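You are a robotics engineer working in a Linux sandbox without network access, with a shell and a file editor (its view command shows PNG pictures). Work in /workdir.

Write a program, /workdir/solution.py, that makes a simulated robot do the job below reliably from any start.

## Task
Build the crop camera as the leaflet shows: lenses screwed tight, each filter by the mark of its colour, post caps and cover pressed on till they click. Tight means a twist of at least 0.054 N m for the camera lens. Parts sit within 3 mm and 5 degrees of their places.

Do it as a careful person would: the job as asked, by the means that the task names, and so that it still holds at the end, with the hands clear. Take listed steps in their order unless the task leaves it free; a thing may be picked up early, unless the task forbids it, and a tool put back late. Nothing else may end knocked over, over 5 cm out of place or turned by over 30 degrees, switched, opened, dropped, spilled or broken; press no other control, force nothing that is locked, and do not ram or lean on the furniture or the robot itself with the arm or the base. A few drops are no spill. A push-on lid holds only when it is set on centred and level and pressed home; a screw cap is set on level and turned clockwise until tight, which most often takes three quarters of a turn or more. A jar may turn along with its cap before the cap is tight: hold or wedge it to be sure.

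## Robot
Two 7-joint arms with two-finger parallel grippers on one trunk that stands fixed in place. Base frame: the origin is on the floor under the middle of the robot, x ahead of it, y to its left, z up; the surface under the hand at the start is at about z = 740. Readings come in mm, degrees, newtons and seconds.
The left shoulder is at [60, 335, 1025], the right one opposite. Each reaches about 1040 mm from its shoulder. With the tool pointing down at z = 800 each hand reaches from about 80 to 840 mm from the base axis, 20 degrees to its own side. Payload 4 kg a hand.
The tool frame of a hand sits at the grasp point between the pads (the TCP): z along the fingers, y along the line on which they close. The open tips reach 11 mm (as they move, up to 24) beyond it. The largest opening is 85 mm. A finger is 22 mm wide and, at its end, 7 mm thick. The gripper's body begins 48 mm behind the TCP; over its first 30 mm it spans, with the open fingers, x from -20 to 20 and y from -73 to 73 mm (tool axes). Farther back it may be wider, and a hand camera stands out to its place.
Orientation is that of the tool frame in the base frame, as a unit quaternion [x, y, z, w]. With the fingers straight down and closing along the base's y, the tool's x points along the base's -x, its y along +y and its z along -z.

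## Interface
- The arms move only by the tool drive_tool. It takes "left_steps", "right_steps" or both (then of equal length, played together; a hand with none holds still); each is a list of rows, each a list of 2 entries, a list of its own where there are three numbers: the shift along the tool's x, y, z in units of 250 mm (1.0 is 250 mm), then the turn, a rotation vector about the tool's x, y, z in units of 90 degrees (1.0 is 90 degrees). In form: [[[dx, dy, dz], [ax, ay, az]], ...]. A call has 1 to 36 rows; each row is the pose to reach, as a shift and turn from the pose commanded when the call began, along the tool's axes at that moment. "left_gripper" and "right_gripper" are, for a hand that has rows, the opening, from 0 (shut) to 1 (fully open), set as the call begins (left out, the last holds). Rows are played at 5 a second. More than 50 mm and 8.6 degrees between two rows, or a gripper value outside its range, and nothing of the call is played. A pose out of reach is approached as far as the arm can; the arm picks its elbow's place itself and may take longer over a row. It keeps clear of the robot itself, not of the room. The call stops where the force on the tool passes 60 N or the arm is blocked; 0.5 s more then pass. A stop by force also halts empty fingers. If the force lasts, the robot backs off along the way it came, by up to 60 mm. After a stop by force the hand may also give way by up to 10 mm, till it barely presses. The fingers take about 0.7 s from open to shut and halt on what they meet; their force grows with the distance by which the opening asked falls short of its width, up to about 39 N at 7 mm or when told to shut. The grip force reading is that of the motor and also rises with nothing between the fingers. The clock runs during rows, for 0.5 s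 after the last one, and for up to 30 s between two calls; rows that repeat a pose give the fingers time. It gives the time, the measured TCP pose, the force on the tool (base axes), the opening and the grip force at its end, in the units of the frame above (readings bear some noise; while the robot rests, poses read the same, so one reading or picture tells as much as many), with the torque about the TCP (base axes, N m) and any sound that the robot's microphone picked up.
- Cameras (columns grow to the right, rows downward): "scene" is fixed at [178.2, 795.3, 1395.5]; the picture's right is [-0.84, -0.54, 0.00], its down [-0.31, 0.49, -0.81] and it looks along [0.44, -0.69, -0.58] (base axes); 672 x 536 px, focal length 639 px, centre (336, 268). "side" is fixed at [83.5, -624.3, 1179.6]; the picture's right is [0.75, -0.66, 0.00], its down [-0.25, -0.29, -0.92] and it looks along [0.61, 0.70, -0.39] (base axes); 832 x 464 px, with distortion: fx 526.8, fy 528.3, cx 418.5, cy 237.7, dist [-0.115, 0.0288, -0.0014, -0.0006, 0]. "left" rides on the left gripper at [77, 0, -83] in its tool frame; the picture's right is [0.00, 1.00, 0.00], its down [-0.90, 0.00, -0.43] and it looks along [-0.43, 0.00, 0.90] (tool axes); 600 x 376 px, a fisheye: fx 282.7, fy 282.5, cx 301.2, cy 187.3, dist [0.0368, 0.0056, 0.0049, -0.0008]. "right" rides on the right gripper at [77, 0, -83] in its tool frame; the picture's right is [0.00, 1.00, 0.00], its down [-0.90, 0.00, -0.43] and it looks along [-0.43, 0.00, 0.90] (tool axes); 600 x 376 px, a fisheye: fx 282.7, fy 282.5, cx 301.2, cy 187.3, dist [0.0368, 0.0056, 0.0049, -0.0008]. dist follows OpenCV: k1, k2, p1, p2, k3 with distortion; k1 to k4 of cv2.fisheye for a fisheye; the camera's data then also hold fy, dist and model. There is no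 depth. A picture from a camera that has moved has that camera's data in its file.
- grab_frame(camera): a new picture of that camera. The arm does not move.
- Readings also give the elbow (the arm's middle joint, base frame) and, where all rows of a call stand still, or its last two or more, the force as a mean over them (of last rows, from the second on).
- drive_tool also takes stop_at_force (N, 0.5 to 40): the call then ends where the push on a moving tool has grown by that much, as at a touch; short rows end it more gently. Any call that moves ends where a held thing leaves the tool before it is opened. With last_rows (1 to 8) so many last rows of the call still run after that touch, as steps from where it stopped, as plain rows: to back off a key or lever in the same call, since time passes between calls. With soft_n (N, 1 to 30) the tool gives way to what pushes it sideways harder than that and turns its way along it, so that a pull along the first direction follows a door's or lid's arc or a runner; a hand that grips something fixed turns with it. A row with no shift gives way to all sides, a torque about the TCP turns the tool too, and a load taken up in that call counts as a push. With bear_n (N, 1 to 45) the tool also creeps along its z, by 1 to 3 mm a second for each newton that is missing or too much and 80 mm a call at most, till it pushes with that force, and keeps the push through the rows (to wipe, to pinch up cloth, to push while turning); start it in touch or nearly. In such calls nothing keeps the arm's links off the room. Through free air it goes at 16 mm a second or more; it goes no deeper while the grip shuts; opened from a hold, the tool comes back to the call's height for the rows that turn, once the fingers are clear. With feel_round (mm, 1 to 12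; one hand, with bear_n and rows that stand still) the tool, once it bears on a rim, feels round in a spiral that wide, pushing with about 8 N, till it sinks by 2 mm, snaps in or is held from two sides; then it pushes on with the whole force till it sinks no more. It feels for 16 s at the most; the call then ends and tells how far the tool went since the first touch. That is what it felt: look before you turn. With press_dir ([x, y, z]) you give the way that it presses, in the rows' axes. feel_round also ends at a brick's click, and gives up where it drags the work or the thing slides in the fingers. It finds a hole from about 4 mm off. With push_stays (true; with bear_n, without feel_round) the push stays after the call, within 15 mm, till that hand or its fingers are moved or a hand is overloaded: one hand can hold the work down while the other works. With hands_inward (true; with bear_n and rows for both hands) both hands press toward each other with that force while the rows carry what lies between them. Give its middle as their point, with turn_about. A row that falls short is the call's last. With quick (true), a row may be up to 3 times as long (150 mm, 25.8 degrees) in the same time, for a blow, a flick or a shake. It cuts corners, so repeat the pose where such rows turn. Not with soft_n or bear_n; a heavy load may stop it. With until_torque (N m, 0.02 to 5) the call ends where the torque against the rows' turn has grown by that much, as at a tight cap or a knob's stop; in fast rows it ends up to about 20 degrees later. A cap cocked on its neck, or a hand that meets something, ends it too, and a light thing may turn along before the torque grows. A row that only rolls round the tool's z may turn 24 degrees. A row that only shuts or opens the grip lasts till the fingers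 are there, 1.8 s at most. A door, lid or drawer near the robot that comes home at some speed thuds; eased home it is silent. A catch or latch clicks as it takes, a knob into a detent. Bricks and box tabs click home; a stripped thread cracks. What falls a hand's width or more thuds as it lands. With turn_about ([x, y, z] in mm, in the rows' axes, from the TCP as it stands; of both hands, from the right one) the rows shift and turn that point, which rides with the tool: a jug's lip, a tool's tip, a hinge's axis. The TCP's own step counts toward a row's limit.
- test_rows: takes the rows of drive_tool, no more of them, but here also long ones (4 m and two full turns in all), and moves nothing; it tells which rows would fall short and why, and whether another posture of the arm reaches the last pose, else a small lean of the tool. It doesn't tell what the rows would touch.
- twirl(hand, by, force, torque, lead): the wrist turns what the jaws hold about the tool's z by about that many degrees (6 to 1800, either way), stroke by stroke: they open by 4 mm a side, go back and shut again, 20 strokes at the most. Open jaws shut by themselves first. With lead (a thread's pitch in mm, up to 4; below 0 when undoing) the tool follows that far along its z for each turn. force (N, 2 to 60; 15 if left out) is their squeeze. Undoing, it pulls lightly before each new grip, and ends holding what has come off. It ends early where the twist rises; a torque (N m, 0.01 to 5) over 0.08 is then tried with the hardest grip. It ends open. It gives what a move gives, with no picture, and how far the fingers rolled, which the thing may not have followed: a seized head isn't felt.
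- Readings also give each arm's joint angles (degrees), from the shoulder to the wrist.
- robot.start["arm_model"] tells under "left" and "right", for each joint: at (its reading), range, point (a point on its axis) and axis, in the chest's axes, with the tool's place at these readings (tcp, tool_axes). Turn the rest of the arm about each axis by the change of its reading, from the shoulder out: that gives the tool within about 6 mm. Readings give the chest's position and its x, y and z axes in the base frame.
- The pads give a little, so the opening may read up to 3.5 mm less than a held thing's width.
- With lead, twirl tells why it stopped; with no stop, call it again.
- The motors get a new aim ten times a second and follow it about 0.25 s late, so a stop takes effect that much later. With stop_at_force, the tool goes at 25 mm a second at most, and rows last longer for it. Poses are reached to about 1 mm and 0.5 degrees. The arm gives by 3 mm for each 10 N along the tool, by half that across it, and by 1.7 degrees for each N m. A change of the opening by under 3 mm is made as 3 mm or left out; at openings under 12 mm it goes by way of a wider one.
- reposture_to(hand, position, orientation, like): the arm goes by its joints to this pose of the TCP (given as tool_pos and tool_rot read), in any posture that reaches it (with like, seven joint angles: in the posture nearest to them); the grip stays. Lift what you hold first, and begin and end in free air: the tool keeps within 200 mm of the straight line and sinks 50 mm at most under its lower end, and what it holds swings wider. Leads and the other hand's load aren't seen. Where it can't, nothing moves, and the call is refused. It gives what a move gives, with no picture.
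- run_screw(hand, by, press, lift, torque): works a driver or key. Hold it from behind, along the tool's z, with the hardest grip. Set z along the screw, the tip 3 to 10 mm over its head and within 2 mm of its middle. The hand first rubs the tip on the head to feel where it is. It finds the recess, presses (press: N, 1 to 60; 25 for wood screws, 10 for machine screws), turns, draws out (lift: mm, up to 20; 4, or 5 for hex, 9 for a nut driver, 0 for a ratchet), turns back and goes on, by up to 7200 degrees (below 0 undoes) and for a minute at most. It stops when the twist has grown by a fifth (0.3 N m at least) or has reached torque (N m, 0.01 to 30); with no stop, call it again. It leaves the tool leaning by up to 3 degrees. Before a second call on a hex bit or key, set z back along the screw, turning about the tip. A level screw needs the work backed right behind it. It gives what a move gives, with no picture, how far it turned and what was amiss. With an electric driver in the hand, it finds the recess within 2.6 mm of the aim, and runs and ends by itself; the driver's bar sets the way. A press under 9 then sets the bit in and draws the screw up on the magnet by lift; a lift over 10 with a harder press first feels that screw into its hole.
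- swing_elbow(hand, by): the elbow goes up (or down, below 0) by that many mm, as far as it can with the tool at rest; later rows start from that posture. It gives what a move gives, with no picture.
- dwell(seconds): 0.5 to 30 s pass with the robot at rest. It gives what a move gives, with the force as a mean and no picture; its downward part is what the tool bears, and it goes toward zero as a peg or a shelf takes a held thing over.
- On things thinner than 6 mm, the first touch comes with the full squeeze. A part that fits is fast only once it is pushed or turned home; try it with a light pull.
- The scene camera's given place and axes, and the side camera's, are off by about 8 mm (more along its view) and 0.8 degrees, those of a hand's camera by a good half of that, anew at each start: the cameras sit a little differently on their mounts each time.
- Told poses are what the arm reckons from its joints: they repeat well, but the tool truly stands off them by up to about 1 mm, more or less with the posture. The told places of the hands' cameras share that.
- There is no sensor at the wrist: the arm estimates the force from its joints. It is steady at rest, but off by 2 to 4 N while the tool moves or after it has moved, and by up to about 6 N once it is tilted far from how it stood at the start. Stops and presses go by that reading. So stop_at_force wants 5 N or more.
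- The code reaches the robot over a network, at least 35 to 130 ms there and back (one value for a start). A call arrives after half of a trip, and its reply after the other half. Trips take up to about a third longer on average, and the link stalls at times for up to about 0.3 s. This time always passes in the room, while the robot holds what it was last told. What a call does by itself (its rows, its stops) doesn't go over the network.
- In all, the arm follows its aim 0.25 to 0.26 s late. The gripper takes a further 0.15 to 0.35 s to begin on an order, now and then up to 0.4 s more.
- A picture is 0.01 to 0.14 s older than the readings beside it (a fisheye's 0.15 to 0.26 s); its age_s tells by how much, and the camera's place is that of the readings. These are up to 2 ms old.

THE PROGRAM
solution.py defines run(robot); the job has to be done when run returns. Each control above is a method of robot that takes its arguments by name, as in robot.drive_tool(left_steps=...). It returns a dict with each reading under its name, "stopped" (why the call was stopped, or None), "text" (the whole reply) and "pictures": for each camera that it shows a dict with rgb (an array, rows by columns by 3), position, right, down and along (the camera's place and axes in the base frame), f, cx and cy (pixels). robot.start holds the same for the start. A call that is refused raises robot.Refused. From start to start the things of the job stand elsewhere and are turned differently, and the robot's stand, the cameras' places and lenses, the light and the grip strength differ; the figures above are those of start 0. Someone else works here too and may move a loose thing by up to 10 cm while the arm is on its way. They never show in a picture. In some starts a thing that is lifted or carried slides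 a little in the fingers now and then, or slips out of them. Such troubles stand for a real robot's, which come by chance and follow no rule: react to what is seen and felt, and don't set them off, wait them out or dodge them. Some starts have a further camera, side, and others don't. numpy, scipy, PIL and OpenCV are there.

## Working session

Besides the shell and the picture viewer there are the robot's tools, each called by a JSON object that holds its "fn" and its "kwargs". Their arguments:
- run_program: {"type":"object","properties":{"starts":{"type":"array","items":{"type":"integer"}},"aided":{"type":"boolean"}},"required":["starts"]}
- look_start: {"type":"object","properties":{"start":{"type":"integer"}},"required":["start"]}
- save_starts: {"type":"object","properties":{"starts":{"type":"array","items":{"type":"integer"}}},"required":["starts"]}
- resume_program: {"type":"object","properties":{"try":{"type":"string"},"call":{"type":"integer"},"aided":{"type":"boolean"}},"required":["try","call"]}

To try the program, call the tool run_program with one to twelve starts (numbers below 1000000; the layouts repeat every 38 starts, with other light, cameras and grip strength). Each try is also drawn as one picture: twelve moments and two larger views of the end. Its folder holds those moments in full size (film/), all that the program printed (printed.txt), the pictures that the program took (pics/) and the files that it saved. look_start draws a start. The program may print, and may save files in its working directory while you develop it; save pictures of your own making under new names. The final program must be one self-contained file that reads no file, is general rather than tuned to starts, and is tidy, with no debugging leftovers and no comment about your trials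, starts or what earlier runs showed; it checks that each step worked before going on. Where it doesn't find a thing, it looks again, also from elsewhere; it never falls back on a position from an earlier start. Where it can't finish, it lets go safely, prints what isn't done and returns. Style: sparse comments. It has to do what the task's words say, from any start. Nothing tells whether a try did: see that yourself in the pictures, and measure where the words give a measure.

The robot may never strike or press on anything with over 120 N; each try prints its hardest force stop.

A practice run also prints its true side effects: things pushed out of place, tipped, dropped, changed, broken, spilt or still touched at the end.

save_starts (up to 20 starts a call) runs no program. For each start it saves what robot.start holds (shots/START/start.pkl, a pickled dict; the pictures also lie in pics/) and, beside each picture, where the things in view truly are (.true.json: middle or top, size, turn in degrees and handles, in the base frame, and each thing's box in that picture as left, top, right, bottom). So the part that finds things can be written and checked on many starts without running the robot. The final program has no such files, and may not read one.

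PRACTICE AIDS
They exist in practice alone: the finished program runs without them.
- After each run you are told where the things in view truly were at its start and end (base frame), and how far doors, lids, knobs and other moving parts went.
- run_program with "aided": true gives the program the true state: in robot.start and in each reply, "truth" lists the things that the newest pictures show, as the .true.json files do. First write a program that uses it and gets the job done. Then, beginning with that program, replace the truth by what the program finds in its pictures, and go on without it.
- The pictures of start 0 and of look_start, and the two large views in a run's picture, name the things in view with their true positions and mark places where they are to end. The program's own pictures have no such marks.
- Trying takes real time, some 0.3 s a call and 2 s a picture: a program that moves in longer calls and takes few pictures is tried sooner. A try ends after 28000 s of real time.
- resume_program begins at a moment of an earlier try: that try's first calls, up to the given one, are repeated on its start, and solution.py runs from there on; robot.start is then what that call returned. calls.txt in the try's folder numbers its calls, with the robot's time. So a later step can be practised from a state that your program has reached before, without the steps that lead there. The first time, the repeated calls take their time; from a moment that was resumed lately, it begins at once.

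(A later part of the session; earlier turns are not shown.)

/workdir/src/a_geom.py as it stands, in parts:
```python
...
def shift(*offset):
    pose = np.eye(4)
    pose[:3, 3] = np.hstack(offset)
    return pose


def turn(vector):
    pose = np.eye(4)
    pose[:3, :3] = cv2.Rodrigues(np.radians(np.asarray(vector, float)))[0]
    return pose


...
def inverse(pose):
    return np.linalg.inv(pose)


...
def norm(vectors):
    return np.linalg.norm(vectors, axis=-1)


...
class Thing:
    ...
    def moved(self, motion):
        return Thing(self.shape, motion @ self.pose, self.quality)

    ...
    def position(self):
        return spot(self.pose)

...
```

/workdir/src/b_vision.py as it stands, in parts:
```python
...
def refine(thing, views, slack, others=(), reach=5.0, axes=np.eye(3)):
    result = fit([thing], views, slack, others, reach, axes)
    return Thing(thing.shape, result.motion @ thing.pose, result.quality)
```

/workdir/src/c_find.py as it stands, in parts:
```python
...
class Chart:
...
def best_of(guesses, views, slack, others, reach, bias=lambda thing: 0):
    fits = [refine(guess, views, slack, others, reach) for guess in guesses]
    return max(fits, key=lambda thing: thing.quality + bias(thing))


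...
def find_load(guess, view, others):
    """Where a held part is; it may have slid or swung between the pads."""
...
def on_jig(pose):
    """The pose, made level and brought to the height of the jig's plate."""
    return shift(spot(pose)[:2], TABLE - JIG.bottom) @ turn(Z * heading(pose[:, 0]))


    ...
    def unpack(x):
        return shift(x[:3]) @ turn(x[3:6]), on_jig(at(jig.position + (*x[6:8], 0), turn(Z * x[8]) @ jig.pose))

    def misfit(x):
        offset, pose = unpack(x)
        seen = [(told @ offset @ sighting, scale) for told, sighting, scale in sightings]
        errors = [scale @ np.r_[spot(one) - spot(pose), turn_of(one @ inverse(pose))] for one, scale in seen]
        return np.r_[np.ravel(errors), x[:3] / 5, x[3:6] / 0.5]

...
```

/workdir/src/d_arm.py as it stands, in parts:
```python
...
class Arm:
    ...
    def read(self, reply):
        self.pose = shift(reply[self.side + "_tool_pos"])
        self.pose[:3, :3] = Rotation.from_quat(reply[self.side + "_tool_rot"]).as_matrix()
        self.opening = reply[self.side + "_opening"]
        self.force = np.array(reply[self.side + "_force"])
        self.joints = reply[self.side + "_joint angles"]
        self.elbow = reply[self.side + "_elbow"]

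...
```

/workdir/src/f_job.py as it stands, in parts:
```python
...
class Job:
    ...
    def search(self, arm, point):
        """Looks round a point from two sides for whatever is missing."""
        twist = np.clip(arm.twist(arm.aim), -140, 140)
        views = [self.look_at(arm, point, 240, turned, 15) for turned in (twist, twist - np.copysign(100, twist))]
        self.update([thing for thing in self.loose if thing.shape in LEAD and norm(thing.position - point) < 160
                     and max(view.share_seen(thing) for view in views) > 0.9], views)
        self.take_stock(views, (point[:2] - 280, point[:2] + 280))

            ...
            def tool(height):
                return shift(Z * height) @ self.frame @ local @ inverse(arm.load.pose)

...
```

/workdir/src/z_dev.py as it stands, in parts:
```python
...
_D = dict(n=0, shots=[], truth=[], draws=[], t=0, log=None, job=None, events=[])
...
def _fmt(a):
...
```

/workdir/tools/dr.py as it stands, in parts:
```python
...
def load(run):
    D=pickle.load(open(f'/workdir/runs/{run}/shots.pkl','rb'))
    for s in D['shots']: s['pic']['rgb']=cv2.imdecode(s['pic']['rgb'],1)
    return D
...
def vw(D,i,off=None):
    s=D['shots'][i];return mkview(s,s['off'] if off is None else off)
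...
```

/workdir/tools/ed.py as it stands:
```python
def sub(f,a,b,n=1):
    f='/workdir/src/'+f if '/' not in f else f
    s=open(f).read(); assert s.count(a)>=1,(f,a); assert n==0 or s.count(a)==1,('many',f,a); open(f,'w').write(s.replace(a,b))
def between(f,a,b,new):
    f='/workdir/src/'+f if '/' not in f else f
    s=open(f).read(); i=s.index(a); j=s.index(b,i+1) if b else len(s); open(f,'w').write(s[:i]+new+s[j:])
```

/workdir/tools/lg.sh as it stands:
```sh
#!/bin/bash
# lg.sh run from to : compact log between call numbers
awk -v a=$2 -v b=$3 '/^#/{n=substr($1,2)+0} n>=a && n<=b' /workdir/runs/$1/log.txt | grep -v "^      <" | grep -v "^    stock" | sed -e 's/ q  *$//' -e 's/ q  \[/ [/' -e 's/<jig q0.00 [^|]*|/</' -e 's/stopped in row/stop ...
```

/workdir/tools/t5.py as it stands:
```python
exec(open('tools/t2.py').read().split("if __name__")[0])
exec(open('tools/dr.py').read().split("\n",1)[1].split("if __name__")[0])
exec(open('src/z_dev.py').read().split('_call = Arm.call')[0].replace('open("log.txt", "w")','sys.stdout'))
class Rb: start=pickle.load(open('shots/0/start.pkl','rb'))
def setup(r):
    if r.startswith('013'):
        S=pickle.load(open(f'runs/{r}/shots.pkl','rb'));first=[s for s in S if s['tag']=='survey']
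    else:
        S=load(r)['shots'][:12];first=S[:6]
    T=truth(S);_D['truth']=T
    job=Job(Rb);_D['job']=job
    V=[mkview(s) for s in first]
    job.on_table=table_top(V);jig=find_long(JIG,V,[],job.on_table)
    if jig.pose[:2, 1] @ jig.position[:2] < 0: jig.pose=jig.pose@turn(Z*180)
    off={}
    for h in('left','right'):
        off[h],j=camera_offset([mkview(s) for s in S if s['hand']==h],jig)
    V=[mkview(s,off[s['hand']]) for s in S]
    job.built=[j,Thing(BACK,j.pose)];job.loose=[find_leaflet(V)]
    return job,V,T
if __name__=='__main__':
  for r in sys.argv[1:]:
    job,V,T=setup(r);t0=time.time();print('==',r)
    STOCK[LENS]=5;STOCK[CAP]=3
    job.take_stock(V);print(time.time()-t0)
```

```bash
cd /workdir && grep -h "set_in/feel" runs/018_*/log.txt | grep -o "'stopped.*" | sort | uniq -c; cat > tools/seats.py <<'EOF'
import re,sys,glob
for f in sorted(sum((glob.glob(f'/workdir/runs/{a}*/log.txt') for a in sys.argv[1:]),[])):
    L=open(f).read().split('\n');print('==',f.split('/')[-2]);load=work=None;out='';n=0
    for l in L:
        m=re.match(r'\s+load <(.*?) q([\d.]+) \S+ t(\d+) \S+(?: \| ERR (\S+) t(\d+))?',l)
        if m: load=m.groups()
        m=re.match(r'\s+work (\S+).*ERR (\S+)',l)
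        if m: work=m.groups()
        if 'set_in/creep' in l: tilt=re.search(r'tilt (\d+)',l).group(1);num=l.split()[0]
        if l.startswith('    down'):
            if out: print(out)
            n+=1
            if n>22: out='';break
            out='%-5s %-8s T%-2s q%s E%s t%s W%s down %s'%(num,load[0][:8],tilt,load[1],load[3],load[4],work[1][:-4] if work else '',l.split()[1])
        if 'set_in/feel' in l: out+=' went '+re.search(r'touch: (\[.*?\])',l).group(1).replace(' ','')+('S' if 'sank' in l else '-')
        if l.startswith('    felt'): out+=' f'+l.split(',')[-1]
        m=re.match(r'\s+check <(.*?) q([\d.]+) \S+ t(\d+) \S+(?: \| ERR (\S+) t(\d+))?',l)
        if m: out+=' | q%s t%s/%s'%(m.group(2),m.group(3),m.group(5))
    if out: print(out)
EOF
python3 tools/seats.py 018_start0 018_start4 018_start15 018_start21 018_start3/ 018_start3x; python3 tools/seats.py 018_start3 | head -18
```

```text
      6 'stopped in row 3 (left hand): it sank and bears again, or is held from two sides']
     11 'stopped in row 3 (right hand): it sank and bears again, or is held from two sides']
== 018_start0
#42   board    T0  q0.76 E-0.6,-0.0,1.1 t0 W-0.2,0.2 down 0.64 | q0.64 t1/0
#64   lens mou T0  q0.56 E-0.2,-0.3,1.0 t1 W-0.2,-0.2 down 0.24 | q0.51 t0/0
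#83   post cap T0  q0.43 E0.4,-0.1,-0.3 t0 W0.1,-0.1 down -0.38 | q0.63 t1/0
#109  post cap T0  q0.43 E0.2,0.1,-0.2 t0 W-0.1,0.3 down -0.44 | q0.63 t1/0
#135  lens     T8  q0.58 E-1.2,0.2,-0.9 t0 W-0.2,-0.3 down -0.70 | q0.36 t1/0
#190  lens     T76 q0.52 E0.6,0.5,-1.1 t0 W-0.2,-0.3 down -0.79 | q0.43 t2/0
#245  lens     T75 q0.47 E0.3,-1.1,-1.2 t0 W-0.4,-0.6 down 1.52 went [2.0,-0.6,-3.1]S f-1.48  | q0.29 t1/0
#320  lens     T0  q0.54 E-1.1,0.9,-0.9 t0 W-0.1,-0.3 down 1.69 went [-2.3,2.0,-2.7]S f-1.01  | q0.39 t1/0
#376  green fi T0  q0.74 E0.2,0.1,0.2 t0 W0.0,0.5 down 7.04 went [-3.3,-0.2,0.1]S f-0.46  | q0.77 t1/0
#397  red filt T0  q0.71 E-0.3,1.1,0.0 t0 W-0.4,0.0 down 7.90 went [0.0,0.0,-8.6]S f-0.80  | q0.81 t1/0
#419  purple f T30 q0.55 E-0.3,-0.0,0.0 t0 W-0.3,-1.3 down 7.31 went [-0.1,3.1,-0.3]- f-0.89  | q0.77 t1/0
#454  yellow f T0  q0.64 E-0.4,1.0,-0.0 t0 W-0.2,0.0 down 7.76 went [0.9,-0.1,-8.2]S f-0.64  | q0.81 t1/0
#474  cover    T44 q0.77 E-0.7,0.5,0.9 t1 W-0.3,0.1 down 0.72 | q0.81 t0/0
== 018_start15
#41   board    T0  q0.68 E0.4,0.2,0.6 t0 W0.1,0.6 down 0.50 | q0.64 t1/0
#62   lens mou T0  q0.62 E-0.2,-0.2,0.2 t0 W0.7,0.6 down -0.22 | q0.59 t1/0
#82   post cap T0  q0.59 E0.3,1.0,-0.9 t0 W0.6,0.9 down -0.30 | q0.53 t2/0
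#108  post cap T0  q0.39 E-0.7,0.2,-1.1 t1 W-0.1,0.9 down -0.38 | q0.61 t1/0
#135  lens     T8  q0.59 E-1.4,-0.5,-0.9 t0 W-0.5,0.3 down -1.29 | q0.46 t1/0
#191  lens     T8  q0.41 E-0.7,-0.8,-0.7 t0 W-0.5,-0.0 down -0.84 | q0.47 t1/0
#248  lens     T0  q0.32 E-0.4,0.3,-0.3 t1 W-0.4,0.1 down -0.50 | q0.45 t1/0
#305  lens     T68 q0.35 E-0.8,0.4,-0.1 t0 W-0.7,-1.0 down -0.28 | q0.30 t3/0
#360  green fi T0  q0.62 E-0.9,1.2,-0.7 t0 W-0.4,0.7 down 7.64 went [-1.2,-0.1,-8.2]S f-0.86  | q0.68 t2/0
#380  red filt T1  q0.65 E-0.7,-1.2,-0.5 t1 W-0.5,0.3 down 7.02 went [-0.6,-0.5,-8.2]S f-1.08  | q0.78 t2/0
#402  purple f T0  q0.63 E-0.1,0.4,-0.2 t0 W-0.8,0.5 down -0.56 | q0.80 t0/0
#421  yellow f T0  q0.69 E-0.9,1.3,-0.7 t0 W-0.9,0.6, down 6.58 went [1.3,2.3,-0.1]S f-1.32  | q0.79 t1/0
#442  cover    T22 q0.58 E-1.9,-0.9,-0.0 t5 W-0.8,0.1 down 19.41 went [0.3,-0.1,-21.4]S f-2.29  | q0.83 t0/0
== 018_start21
#57   board    T0  q0.63 E0.9,-0.0,0.7 t0 W0.3,-0.1 down 0.07 | q0.62 t1/0
#79   lens mou T8  q0.61 E0.8,0.5,0.5 t0 W0.5,-0.9 down -0.60 | q0.56 t1/0
#98   post cap T0  q0.46 E0.5,-0.2,-0.4 t0 W0.7,0.2 down -0.11 | q0.68 t2/0
#125  post cap T0  q0.65 E-0.2,0.1,-0.6 t0 W0.2,-0.1 down -0.30 | q0.62 t2/0
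#153  lens     T55 q0.59 E0.3,-0.1,0.2 t0 W0.9,-0.9 down -0.13 | q0.34 t5/0
#234  lens     T55 q0.50 E-0.8,-0.2,0.0 t1 W-0.0,-1.3 down 0.03 | q0.41 t12/0
#306  lens     T55 q0.41 E-0.4,-0.5,-0.7 t1 W-0.3,0.3 down -0.50 | q0.28 t3/0
#389  lens     T40 q0.52 E0.2,-0.9,-0.5 t0 W0.4,0.7 down -0.38 | q0.50 t0/0
#446  green fi T1  q0.64 E0.1,-0.9,-1.0 t1 W0.4,0.8 down 7.70 went [-3.2,-2.2,-9.1]S f-1.20  | q0.77 t2/0
#466  red filt T0  q0.63 E-1.0,-1.2,-1.6 t1 W-0.4,0.2 down 7.35 went [-1.9,-0.8,-8.9]S f-1.45  | q0.81 t2/0
#487  purple f T0  q0.67 E-1.0,0.9,-0.4 t0 W-0.8,0.3 down -0.81 | q0.79 t0/0
#527  yellow f T75 q0.75 E-0.2,0.1,-1.2 t1 W-0.9,-0.1 down -1.32 | q0.82 t1/0
#546  cover    T8  q0.72 E0.1,1.1,1.3 t0 W-0.7,-1.1 down 0.44 | q0.81 t0/0
== 018_start4
#57   board    T0  q0.62 E-0.6,-0.2,-0.2 t0 W-0.2,-0.9 down -0.18 | q0.59 t0/0
#79   lens mou T4  q0.57 E-0.5,-0.3,0.4 t0 W-0.5,0.5 down 0.03 | q0.49 t0/0
#99   post cap T0  q0.44 E-0.3,0.1,-1.2 t0 W0.1,0.5 down -0.61 | q0.77 t2/0
#130  post cap T0  q0.32 E-0.2,-0.3,-0.2 t0 W-0.2,0.2 down -0.52 | q0.57 t1/0
#173  lens     T55 q0.47 E-0.2,0.3,-0.7 t1 W0.5,-0.6 down -0.67 | q0.37 t2/0
#247  lens     T40 q0.47 E-0.9,0.1,0.4 t1 W-0.3,0.2 down 2.45 went [0.3,1.9,-3.3]S f-0.85  | q0.31 t2/0
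#320  lens     T75 q0.42 E-0.0,0.3,-0.3 t0 W-0.6,0.0 down -0.78 | q0.40 t2/0
#392  lens     T40 q0.38 E-0.8,0.7,0.1 t0 W-0.9,-0.2 down 2.36 went [-0.7,1.6,-2.9]S f-0.54  | q0.27 t4/0
#449  green fi T0  q0.60 E-0.9,0.0,-0.6 t0 W-1.1,0.3 down -1.12 | q0.68 t2/0
#468  red filt T0  q0.66 E-0.1,0.8,-0.6 t1 W-0.6,-0.1 down -1.30 | q0.71 t2/0
#487  purple f T0  q0.64 E-1.0,0.3,-0.8 t0 W-1.0,-0.4 down 6.33 went [0.4,-1.6,-0.3]- f-1.77  | q0.72 t2/0
#508  yellow f T0  q0.57 E-0.7,0.9,-1.0 t0 W-0.1,0.1 down -0.96 | q0.69 t1/0
#536  cover    T35 q0.78 E-0.5,-0.5,-0.1 t1 W-0.1,-0.7 down -0.64 | q0.87 t0/0
== 018_start3
#41   board    T0  q0.57 E0.5,0.8,0.7 t0 W0.2,1.0 down 0.61 | q0.60 t1/0
#77   lens mou T0  q0.65 E0.2,1.3,0.1 t0 W0.5,1.9 down 0.17 | q0.48 t0/0
#96   post cap T0  q0.55 E-0.5,0.6,-0.2 t0 W1.0,1.5 down -0.41 | q0.58 t1/0
#120  post cap T8  q0.33 E1.0,0.5,-0.3 t0 W1.0,1.6 down -0.26 | q0.64 t1/0
#154  lens     T15 q0.53 E0.1,0.5,-0.7 t0 W-1.4,-0.2 down -0.76 | q0.46 t2/0
#212  lens     T15 q0.29 E0.3,0.9,-1.4 t0 W-0.0,0.8 down -0.86 | q0.37 t1/0
#268  lens     T75 q0.48 E1.0,1.3,0.3 t0 W0.9,0.8 down -0.62 | q0.39 t1/0
#330  lens     T68 q0.41 E-0.3,0.4,-0.3 t1 W-0.5,-0.3 down -0.24 | q0.34 t1/0
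#384  green fi T16 q0.80 E0.8,0.3,-0.6 t1 W-0.9,-1.3 down -0.87 | q0.77 t1/0
#404  red filt T15 q0.61 E-0.3,-1.1,-1.5 t0 W-0.1,-0.5 down 5.65 went [-0.2,0.4,-8.3]S f-2.15  | q0.59 t1/0
#425  purple f T8  q0.52 E-1.0,-0.4,-1.2 t0 W0.2,-0.2 down 6.74 went [-0.1,-0.2,-6.3]S f0.14  | q0.59 t7/11 | q0.71 t0/0
#454  yellow f T7  q0.62 E-0.9,-0.9,-1.5 t0 W0.3,0.6 down 5.46 went [-2.7,-2.4,0.1]S f-1.44  | q0.71 t1/0
#475  cover    T22 q0.73 E0.2,0.3,0.5 t0 W-0.3,-0.3 down -0.63 | q0.86 t0/0
== 018_start33
#43   board    T8  q0.61 E-0.2,-0.1,-0.5 t0 W-0.0,-0.6 down -0.29 | q0.60 t0/0
#64   lens mou T3  q0.58 E-0.1,-0.0,0.0 t1 W0.2,-0.9 down -1.05 | q0.47 t1/0
#83   post cap T0  q0.27 E0.1,0.1,-0.4 t0 W0.2,-0.6 down -0.75 | q0.55 t2/0
```

```bash
cd /workdir && grep -h -B1 "evidence 0.[012]" runs/018_start{0,4,15,21,3}/log.txt | cut -c1-140; bash tools/lg.sh 018_start21 194 201 160;  bash tools/lg.sh 018_start21 349 356 160; bash tools/lg.sh 018_start4 512 522 160;
```

```text
    update <cover q0.40 899.7,-357.8,761.2 t0 y177 | ERR -0.3,0.2,-0.8 t0 y-3> S110
    evidence 0.00 
--
    update <lens q0.00 729.8,-145.3,748.7 t90 y-180 | ERR 0.8,-0.3,-0.3 t90 y-174> S48
    evidence 0.00 
--
    update <lens q0.00 577.2,-298.0,748.7 t90 y-180 | ERR -0.8,-0.0,-0.3 t90 y-121> S73
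    evidence 0.00 
#194 352s l travel/move 3 [380.4,449.5,999.9 yaw 155 tilt 0 roll -0] F -1,1,1 op 26.5   
#195 356s r look_at/travel 16 [673.2,-150.4,793.5 yaw -174 tilt 15 roll 0] F 0,1,0 op 84.8 q 19,50,2,81,4,35,-14 e1297  
    update <lens q0.00 729.8,-145.3,748.7 t90 y-180 | ERR 0.8,-0.3,-0.3 t90 y-174> S48
    evidence 0.00 
#197 358s r look_at/travel 6 [670.3,-148.6,888.6 yaw -176 tilt 15 roll 0] F 1,0,-1 op 84.8 q 20,42,2,76,3,47,-16 e1337  
#199 362s r look_at/travel 16 [743.3,-202.6,888.8 yaw -76 tilt 15 roll 0] F 1,2,2 op 84.8 q -0,69,-27,21,10,93,94 e1176  
    update <cover q0.91 775.5,-292.3,762.1 t0 y107 | ERR 0.5,-0.3,0.1 t0 y107> S50
    TROUBLE the lens is not where it was 
#201 365s r recover/grip 1 [743.3,-202.7,888.9 yaw -76 tilt 15 roll 0] F 1,2,2 op 84.8   
    plan 0 inf None None 
    plan 0 inf None None 
    plan 0 8.70 right [686.3,-164.5,768.3 yaw 104 tilt 35 roll 0] 
    plan 5 18.84 right [574.0,-355.8,770.3 yaw -140 tilt 23 roll 8] 
    plan 5 23.30 left [565.2,-290.5,768.3 yaw 150 tilt 35 roll 0] 
    plan 5 8.44 right [687.7,-170.2,768.2 yaw -76 tilt 22 roll 0] 
#349 665s l look_at/travel 5 [495.8,-169.0,794.5 yaw -10 tilt 15 roll 0] F 2,2,-0 op 85.3 q 45,79,5,13,-14,101,146 e1104  
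#350 666s l travel/move 3 [493.7,-167.7,793.6 yaw -11 tilt 15 roll -0] F 2,2,-1 op 85.3   
    update <lens q0.00 577.2,-298.0,748.7 t90 y-180 | ERR -0.8,-0.0,-0.3 t90 y-121> S73
    evidence 0.00 
#352 668s l look_at/travel 6 [483.7,-156.4,888.4 yaw -11 tilt 15 roll -0] F 1,0,-0 op 85.3 q 45,70,4,17,-13,106,146 e1170  
#354 672s l look_at/travel 16 [576.2,-236.5,888.8 yaw 89 tilt 15 roll 0] F -1,-0,-1 op 85.3 q 44,70,10,15,-21,85,49 e1165  
    update <green filter q0.70 531.1,-280.5,745.9 t0 y-17 | ERR 0.1,-0.5,-0.1 t0 y-90> S75
    update <purple filter q0.72 584.9,-397.1,745.9 t0 y73 | ERR 0.9,-0.1,-0.1 t0 y-69> S75
    TROUBLE the lens is not where it was 
#356 675s l recover/grip 1 [576.2,-236.5,888.9 yaw 89 tilt 15 roll 0] F -0,-0,-1 op 85.3   
    plan 0 inf None None 
    plan 5 20.18 right [572.6,-298.7,770.7 yaw 149 tilt 16 roll -16] 
#513 974s r look_at/travel 17 [842.5,-354.6,850.9 yaw 176 tilt 15 roll 0] F 2,1,-0 op 85.1 q -5,69,-15,28,16,69,-6 e1179  
    update <cover q0.81 899.7,-357.8,761.3 t0 y177 | ERR -0.3,0.2,-0.7 t0 y-3> S109
    evidence 0.81 
    plan 0 2.82 right [870.9,-356.0,778.5 yaw 177 tilt 22 roll 0] 
#515 976s r approach/travel 4 [870.5,-356.4,810.4 yaw 176 tilt 22 roll -0] F 1,0,0 op 85.1 q -5,69,-14,36,17,54,-8 e1175  
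    update <cover q0.40 899.7,-357.8,761.2 t0 y177 | ERR -0.3,0.2,-0.8 t0 y-3> S110
    evidence 0.00 
#517 978s r look_at/travel 6 [839.9,-353.8,900.5 yaw 176 tilt 15 roll 0] F 0,0,0 op 85.1 q -4,67,-17,22,18,76,-6 e1190  
#519 982s r look_at/travel 16 [750.5,-388.1,901.5 yaw -84 tilt 15 roll -0] F 1,1,1 op 85.1 q -12,75,-30,4,15,106,102 e1134  
    TROUBLE the cover is not where it was 
#521 983s r recover/grip 1 [750.3,-387.7,900.7 yaw -84 tilt 15 roll -0] F 1,1,1 op 85.1   
    plan 0 4.22 right [947.4,-306.4,778.1 yaw 176 tilt 35 roll -0] 
#522 988s r look_at/travel 16 [859.4,-302.7,851.1 yaw 175 tilt 15 roll 0] F -0,1,0 op 85.1 q 1,75,-14,13,16,78,-10 e1134  
    update <cover q0.75 952.0,-307.1,762.1 t0 y176 | ERR 0.0,-0.1,0.1 t0 y-4> S113
    evidence 0.76 
    plan 0 4.17 right [946.3,-306.7,778.4 yaw 176 tilt 35 roll -0] 
```

```bash
cd /workdir && python3 tools/dr.py 018_start21 3 440 48:raw 49:raw 50:raw 73:raw 48:update 73:update && grep -n -A16 "^    stock" runs/018_start21/log.txt | grep "lens q" | head -12 | cut -c1-120
```

```text
29-      <lens q0.64 576.5,-357.6,748.7 t90 y42 | ERR -0.5,0.4,-0.3 t90 y42>
30-      <lens q0.60 706.1,-69.1,748.7 t90 y26 | ERR 0.1,-0.1,-0.3 t90 y26>
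31-      <lens q0.59 729.4,-145.3,748.7 t90 y-174 | ERR 0.4,-0.3,-0.3 t90 y-174>
32-      <lens q0.58 577.1,-297.3,748.7 t90 y-120 | ERR -0.9,0.7,-0.3 t90 y-121> 
307-      <lens q0.64 576.5,-357.6,748.7 t90 y42 | ERR -0.5,0.4,-0.3 t90 y42>
308-      <lens q0.58 577.1,-297.3,748.7 t90 y-120 | ERR -0.9,0.7,-0.3 t90 y-121>
309-      <lens q0.64 690.3,-181.0,748.7 t90 y-76 | ERR 3.3,-2.0,-0.3 t90 y-77> 
546-      <lens q0.48 577.2,-294.2,749.0 t86 y149 | ERR -0.8,3.8,0.0 t90 y-121> 
```

View /workdir/v/a.png

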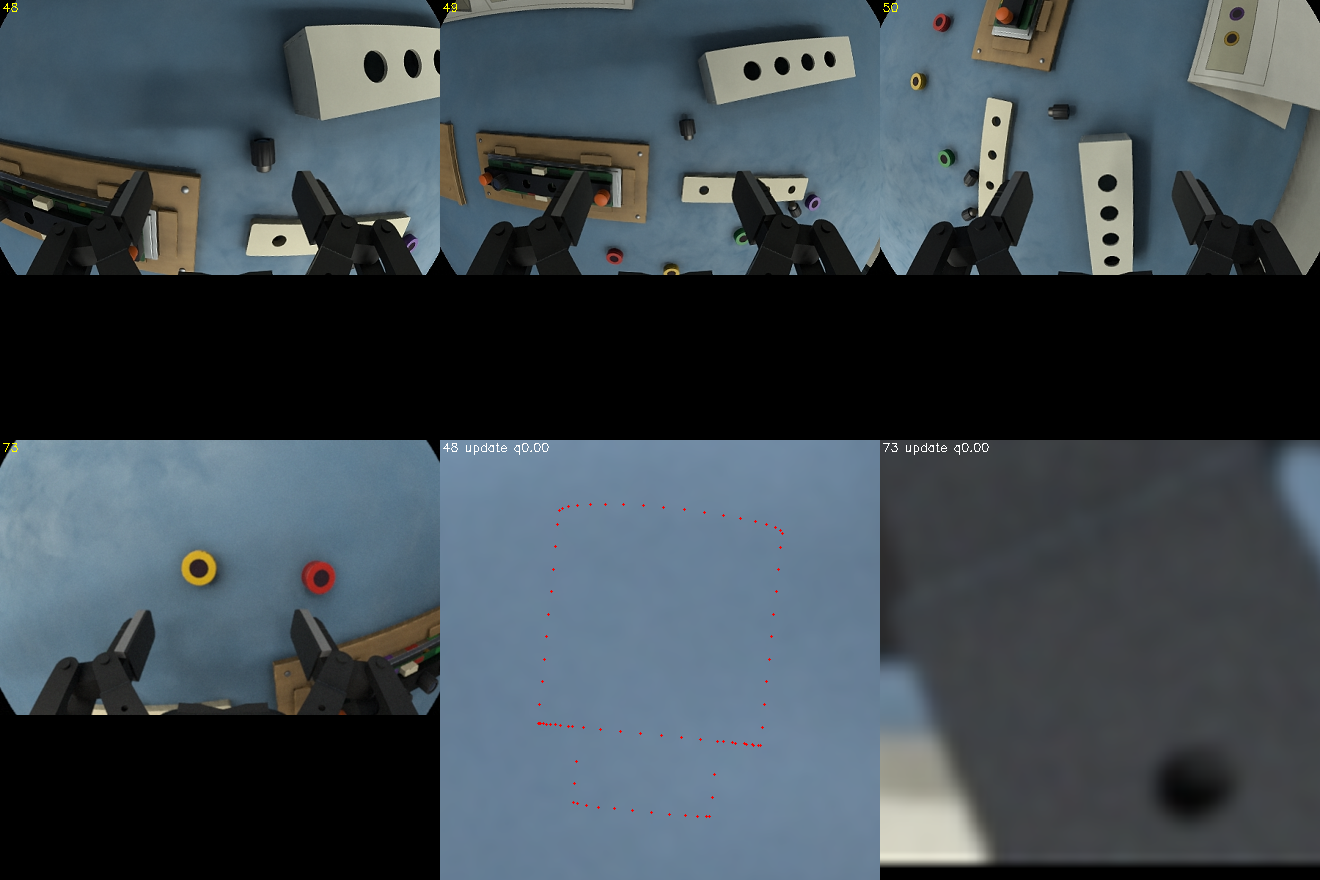

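```bash
cd /workdir && cat > /tmp/e5.py <<'EOF'
exec(open('tools/ed.py').read())
between('c_find.py','def find_load(','def on_jig(','''def find_load(guess, view, others):
    """Where a held part is; it may have slid down or swung between the pads."""
    axes, pads = view.tool[:3, :3], view.tool @ shift(Z * 18)
    if guess.shape.round:
        best = refine(guess, [view], (0.7, 0.3, 0.5, 0.2, 0.3, 0.2), others, 3, axes)
        slid = best_of([guess.moved(shift(Z * -drop)) for drop in (0, 4, 8)], [view], (0.3, 0.3, 3, 0.2, 0.2, 0.2), others, 3)
        plain = guess.position[2] - slid.position[2] > 2.2 and slid.quality > max(best.quality - 0.03, 0.3)
        return slid if plain else best
    askew = misfit(guess.shape, inverse(view.tool) @ guess.pose) > 4
    slack = np.array([2, 0.3, 1, 2 if askew else 0.3, 4, 1])
    best = refine(guess, [view], slack, others, 3, axes)
    if best.quality < 0.45:
        slides = [shift(axes @ (X * x)) for x in (-6, 6)] + [shift(Z * -6)]
        for motion in slides + [pads @ turn(Y * swung) @ inverse(pads) for swung in (6, -6, 14, -14, 28, -28)]:
            other = refine(guess.moved(motion), [view], 2 * slack, others, 4, axes)
            best = other if other.quality > max(best.quality + 0.1, 0.45) else best
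    return best


''')
EOF
python3 /tmp/e5.py; cat > tools/t10.py <<'EOF'
exec(open('tools/t5.py').read().split("\nif __name__")[0])
import collections
R=collections.defaultdict(list);rng=np.random.default_rng(0)
for r in sys.argv[1:]:
    D=load(r)
    ds=[d for d in D['draws'] if d['tag']=='load'][:60]
    for d in ds[::2] if '33' not in r else ds:
        th=unpack(d['things'])[0]
        if not th.shape.round: continue
        i=d['shot'];v=vw(D,i);O=unpack(d['others']);_D['truth']=D['shots'][i]['truth']
        if '33' in r:
            if i<60: print(i,_fmt(th),'->',_fmt(find_load(th,v,O)))
            continue
        for s in (0,2,4,7):
            n=rng.normal(0,0.5,2)
            f=find_load(th.moved(shift(*n,s)),v,O);e=f.position-th.position
            R[th.shape.name.split()[-1],s].append((norm(e[:2]),e[2],f.quality))
for k in sorted(R):
    a=np.array(R[k]);print(k,len(a),'xy',np.percentile(a[:,0],[50,90,100]).round(1),'z',np.percentile(a[:,1],[0,10,50,90,100]).round(1),'q',np.percentile(a[:,2],[10,50]).round(2))
EOF
python3 tools/t10.py 018_start0 018_start4 018_start21 018_start15 018_start33
```

```text
27 <post cap q0.36 608.5,19.9,784.5 t0 y-38 | ERR 0.5,-0.1,-0.5 t0 y66> -> <post cap q0.35 608.5,19.9,784.5 t0 y-37 | ERR 0.5,-0.1,-0.5 t0 y66>
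28 <post cap q0.35 710.5,85.5,815.9 t0 y-55 | ERR 0.5,-0.5,-1.1 t0 y70> -> <post cap q0.35 710.4,85.5,815.8 t0 y-52 | ERR 0.4,-0.5,-1.2 t0 y70>
29 <post cap q0.27 711.1,85.1,798.6 t0 y-58 | ERR 0.1,0.1,-0.4 t0 y70> -> <post cap q0.28 711.1,85.1,798.6 t0 y-54 | ERR 0.1,0.1,-0.4 t0 y70>
33 <post cap q0.60 625.4,-12.4,784.2 t0 y168 | ERR 0.4,-0.4,-0.8 t0 y-4> -> <post cap q0.61 625.3,-12.4,784.1 t0 y-169 | ERR 0.3,-0.4,-0.9 t0 y-4>
34 <post cap q0.44 709.8,-86.6,815.1 t0 y30 | ERR -0.2,0.4,-0.9 t0 y-16> -> <post cap q0.44 709.8,-86.6,815.1 t0 y29 | ERR -0.2,0.4,-0.9 t0 y-16>
35 <post cap q0.42 709.9,-86.5,799.1 t0 y13 | ERR -0.1,0.5,-0.9 t0 y-16> -> <post cap q0.43 709.9,-86.5,799.1 t0 y5 | ERR -0.1,0.5,-0.9 t0 y-16>
39 <lens q0.35 710.5,-297.2,792.1 t0 y-72 | ERR 0.5,-0.2,2.1 t0 y-87> -> <lens q0.36 710.5,-297.3,791.8 t0 y-69 | ERR 0.5,-0.3,1.8 t0 y-87>
40 <lens q0.34 711.3,56.9,810.5 t0 y-55 | ERR 0.3,0.9,3.5 t0 y-117> -> <lens q0.35 711.3,56.9,810.3 t0 y-55 | ERR 0.3,0.9,3.3 t0 y-117>
41 <lens q0.33 711.3,55.8,793.8 t0 y-59 | ERR 0.3,0.8,2.8 t0 y-117> -> <lens q0.34 711.3,55.7,793.7 t0 y-57 | ERR 0.3,0.7,2.7 t0 y-117>
42 <lens q0.24 711.7,56.4,811.5 t0 y-154 | ERR 0.7,0.4,3.5 t8 y-117> -> <lens q0.24 711.7,56.4,811.5 t0 y-156 | ERR 0.7,0.4,3.5 t8 y-117>
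43 <lens q0.26 711.5,55.5,795.4 t0 y-160 | ERR 0.5,-1.5,3.4 t8 y-117> -> <lens q0.27 711.5,55.2,795.3 t0 y-162 | ERR 0.5,-1.8,3.3 t8 y-117>
44 <lens q0.21 711.4,55.8,810.4 t0 y144 | ERR 0.4,-0.2,2.4 t8 y-117> -> <lens q0.22 711.4,55.9,810.5 t0 y140 | ERR 0.4,-0.1,2.5 t8 y-117>
45 <lens q0.26 710.7,54.9,795.5 t0 y140 | ERR 0.7,-1.1,3.5 t8 y-117> -> <lens q0.26 710.8,54.8,795.5 t0 y139 | ERR 0.8,-1.2,3.5 t8 y-117>
46 <lens q0.45 551.1,60.0,770.8 t0 y-61 | ERR 0.1,1.0,2.8 t7 y-116> -> <lens q0.45 551.1,60.0,770.8 t0 y-59 | ERR 0.1,1.0,2.8 t7 y-116>
49 <lens q0.65 550.2,60.2,791.0 t0 y-82 | ERR 0.2,-1.8,2.0 t0 y-117> -> <lens q0.73 550.2,60.6,790.3 t0 y-85 | ERR 0.2,-1.4,1.3 t0 y-117>
50 <lens q0.48 710.3,56.7,809.9 t0 y-71 | ERR 0.3,-1.3,0.9 t0 y-107> -> <lens q0.48 710.3,56.9,809.5 t0 y-76 | ERR 0.3,-1.1,0.5 t0 y-107>
51 <lens q0.47 709.4,55.5,794.1 t0 y-72 | ERR 0.4,-0.5,1.1 t0 y-107> -> <lens q0.48 709.3,55.7,793.8 t0 y-74 | ERR 0.3,-0.3,0.8 t0 y-107>
52 <lens q0.51 710.1,55.7,810.4 t0 y-22 | ERR 0.1,-0.3,0.4 t1 y-107> -> <lens q0.52 710.1,56.0,810.1 t0 y-32 | ERR 0.1,-0.0,0.1 t1 y-107>
53 <lens q0.51 710.1,55.3,794.2 t0 y-31 | ERR 0.1,-0.7,0.2 t1 y-107> -> <lens q0.52 710.1,55.5,794.0 t0 y-36 | ERR 0.1,-0.5,-0.0 t1 y-107>
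54 <lens q0.50 709.2,54.8,809.4 t0 y-120 | ERR -0.8,-0.2,-0.6 t1 y-107> -> <lens q0.51 709.2,54.9,809.2 t0 y-112 | ERR -0.8,-0.1,-0.8 t1 y-107>
55 <lens q0.52 710.1,54.8,793.5 t0 y-116 | ERR 0.1,-0.2,-0.5 t1 y-107> -> <lens q0.53 710.1,54.9,793.4 t0 y-114 | ERR 0.1,-0.1,-0.6 t1 y-107>
56 <lens q0.83 550.0,60.3,771.3 t0 y63 | ERR -0.0,0.3,-0.7 t1 y-117> -> <lens q0.84 550.0,60.6,771.0 t0 y70 | ERR -0.0,0.6,-1.0 t1 y-117>
59 <lens q0.52 551.0,60.7,789.3 t0 y113 | ERR -0.0,-0.3,-0.7 t0 y-117> -> <lens q0.53 551.0,60.6,789.1 t0 y114 | ERR 0.0,-0.4,-0.9 t0 y-117>
('cap', 0) 12 xy [0.1 0.3 0.3] z [-0.2 -0.2 -0.1  0.   0.2] q [0.3 0.4]
('cap', 2) 12 xy [0.8 1.1 1.2] z [-1.3 -0.8 -0.4  1.6  1.6] q [0.3 0.4]
('cap', 4) 12 xy [0.5 1.1 1.4] z [-1.9 -1.4 -0.3  0.6  0.7] q [0.4 0.5]
('cap', 7) 12 xy [0.3 0.8 1.9] z [-0.9 -0.7  0.   6.4  7.2] q [0.1 0.4]
('filter', 0) 25 xy [0.2 0.4 0.6] z [-0.6 -0.4 -0.1  0.   0. ] q [0.6 0.7]
('filter', 2) 25 xy [0.8 1.2 1.4] z [-1.5 -0.9  0.7  1.5  1.6] q [0.6 0.7]
('filter', 4) 25 xy [0.3 1.  1.2] z [-1.4 -0.7 -0.2  0.5  1.6] q [0.6 0.7]
('filter', 7) 25 xy [0.3 0.6 1.2] z [-1.6 -0.6 -0.2  0.5  1.2] q [0.6 0.7]
('lens', 0) 32 xy [0.2 0.4 0.8] z [-2.3 -0.3 -0.1  0.1  0.2] q [0.4 0.5]
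('lens', 2) 32 xy [0.7 1.2 1.3] z [-2.6 -0.8  0.2  1.6  1.7] q [0.4 0.5]
('lens', 4) 32 xy [0.3 0.8 1.4] z [-2.3 -0.7  0.   0.5  3.8] q [0.4 0.5]
('lens', 7) 32 xy [0.6 1.3 2.7] z [-1.9 -1.3  0.   5.2  6.8] q [0.2 0.5]
```

```bash
cd /workdir && python3 tools/dr.py 018_start33 4 330 39:load 40:load 41:load 49:load 38:raw 39:raw 40:raw 49:raw
```

```text
(no output)
```

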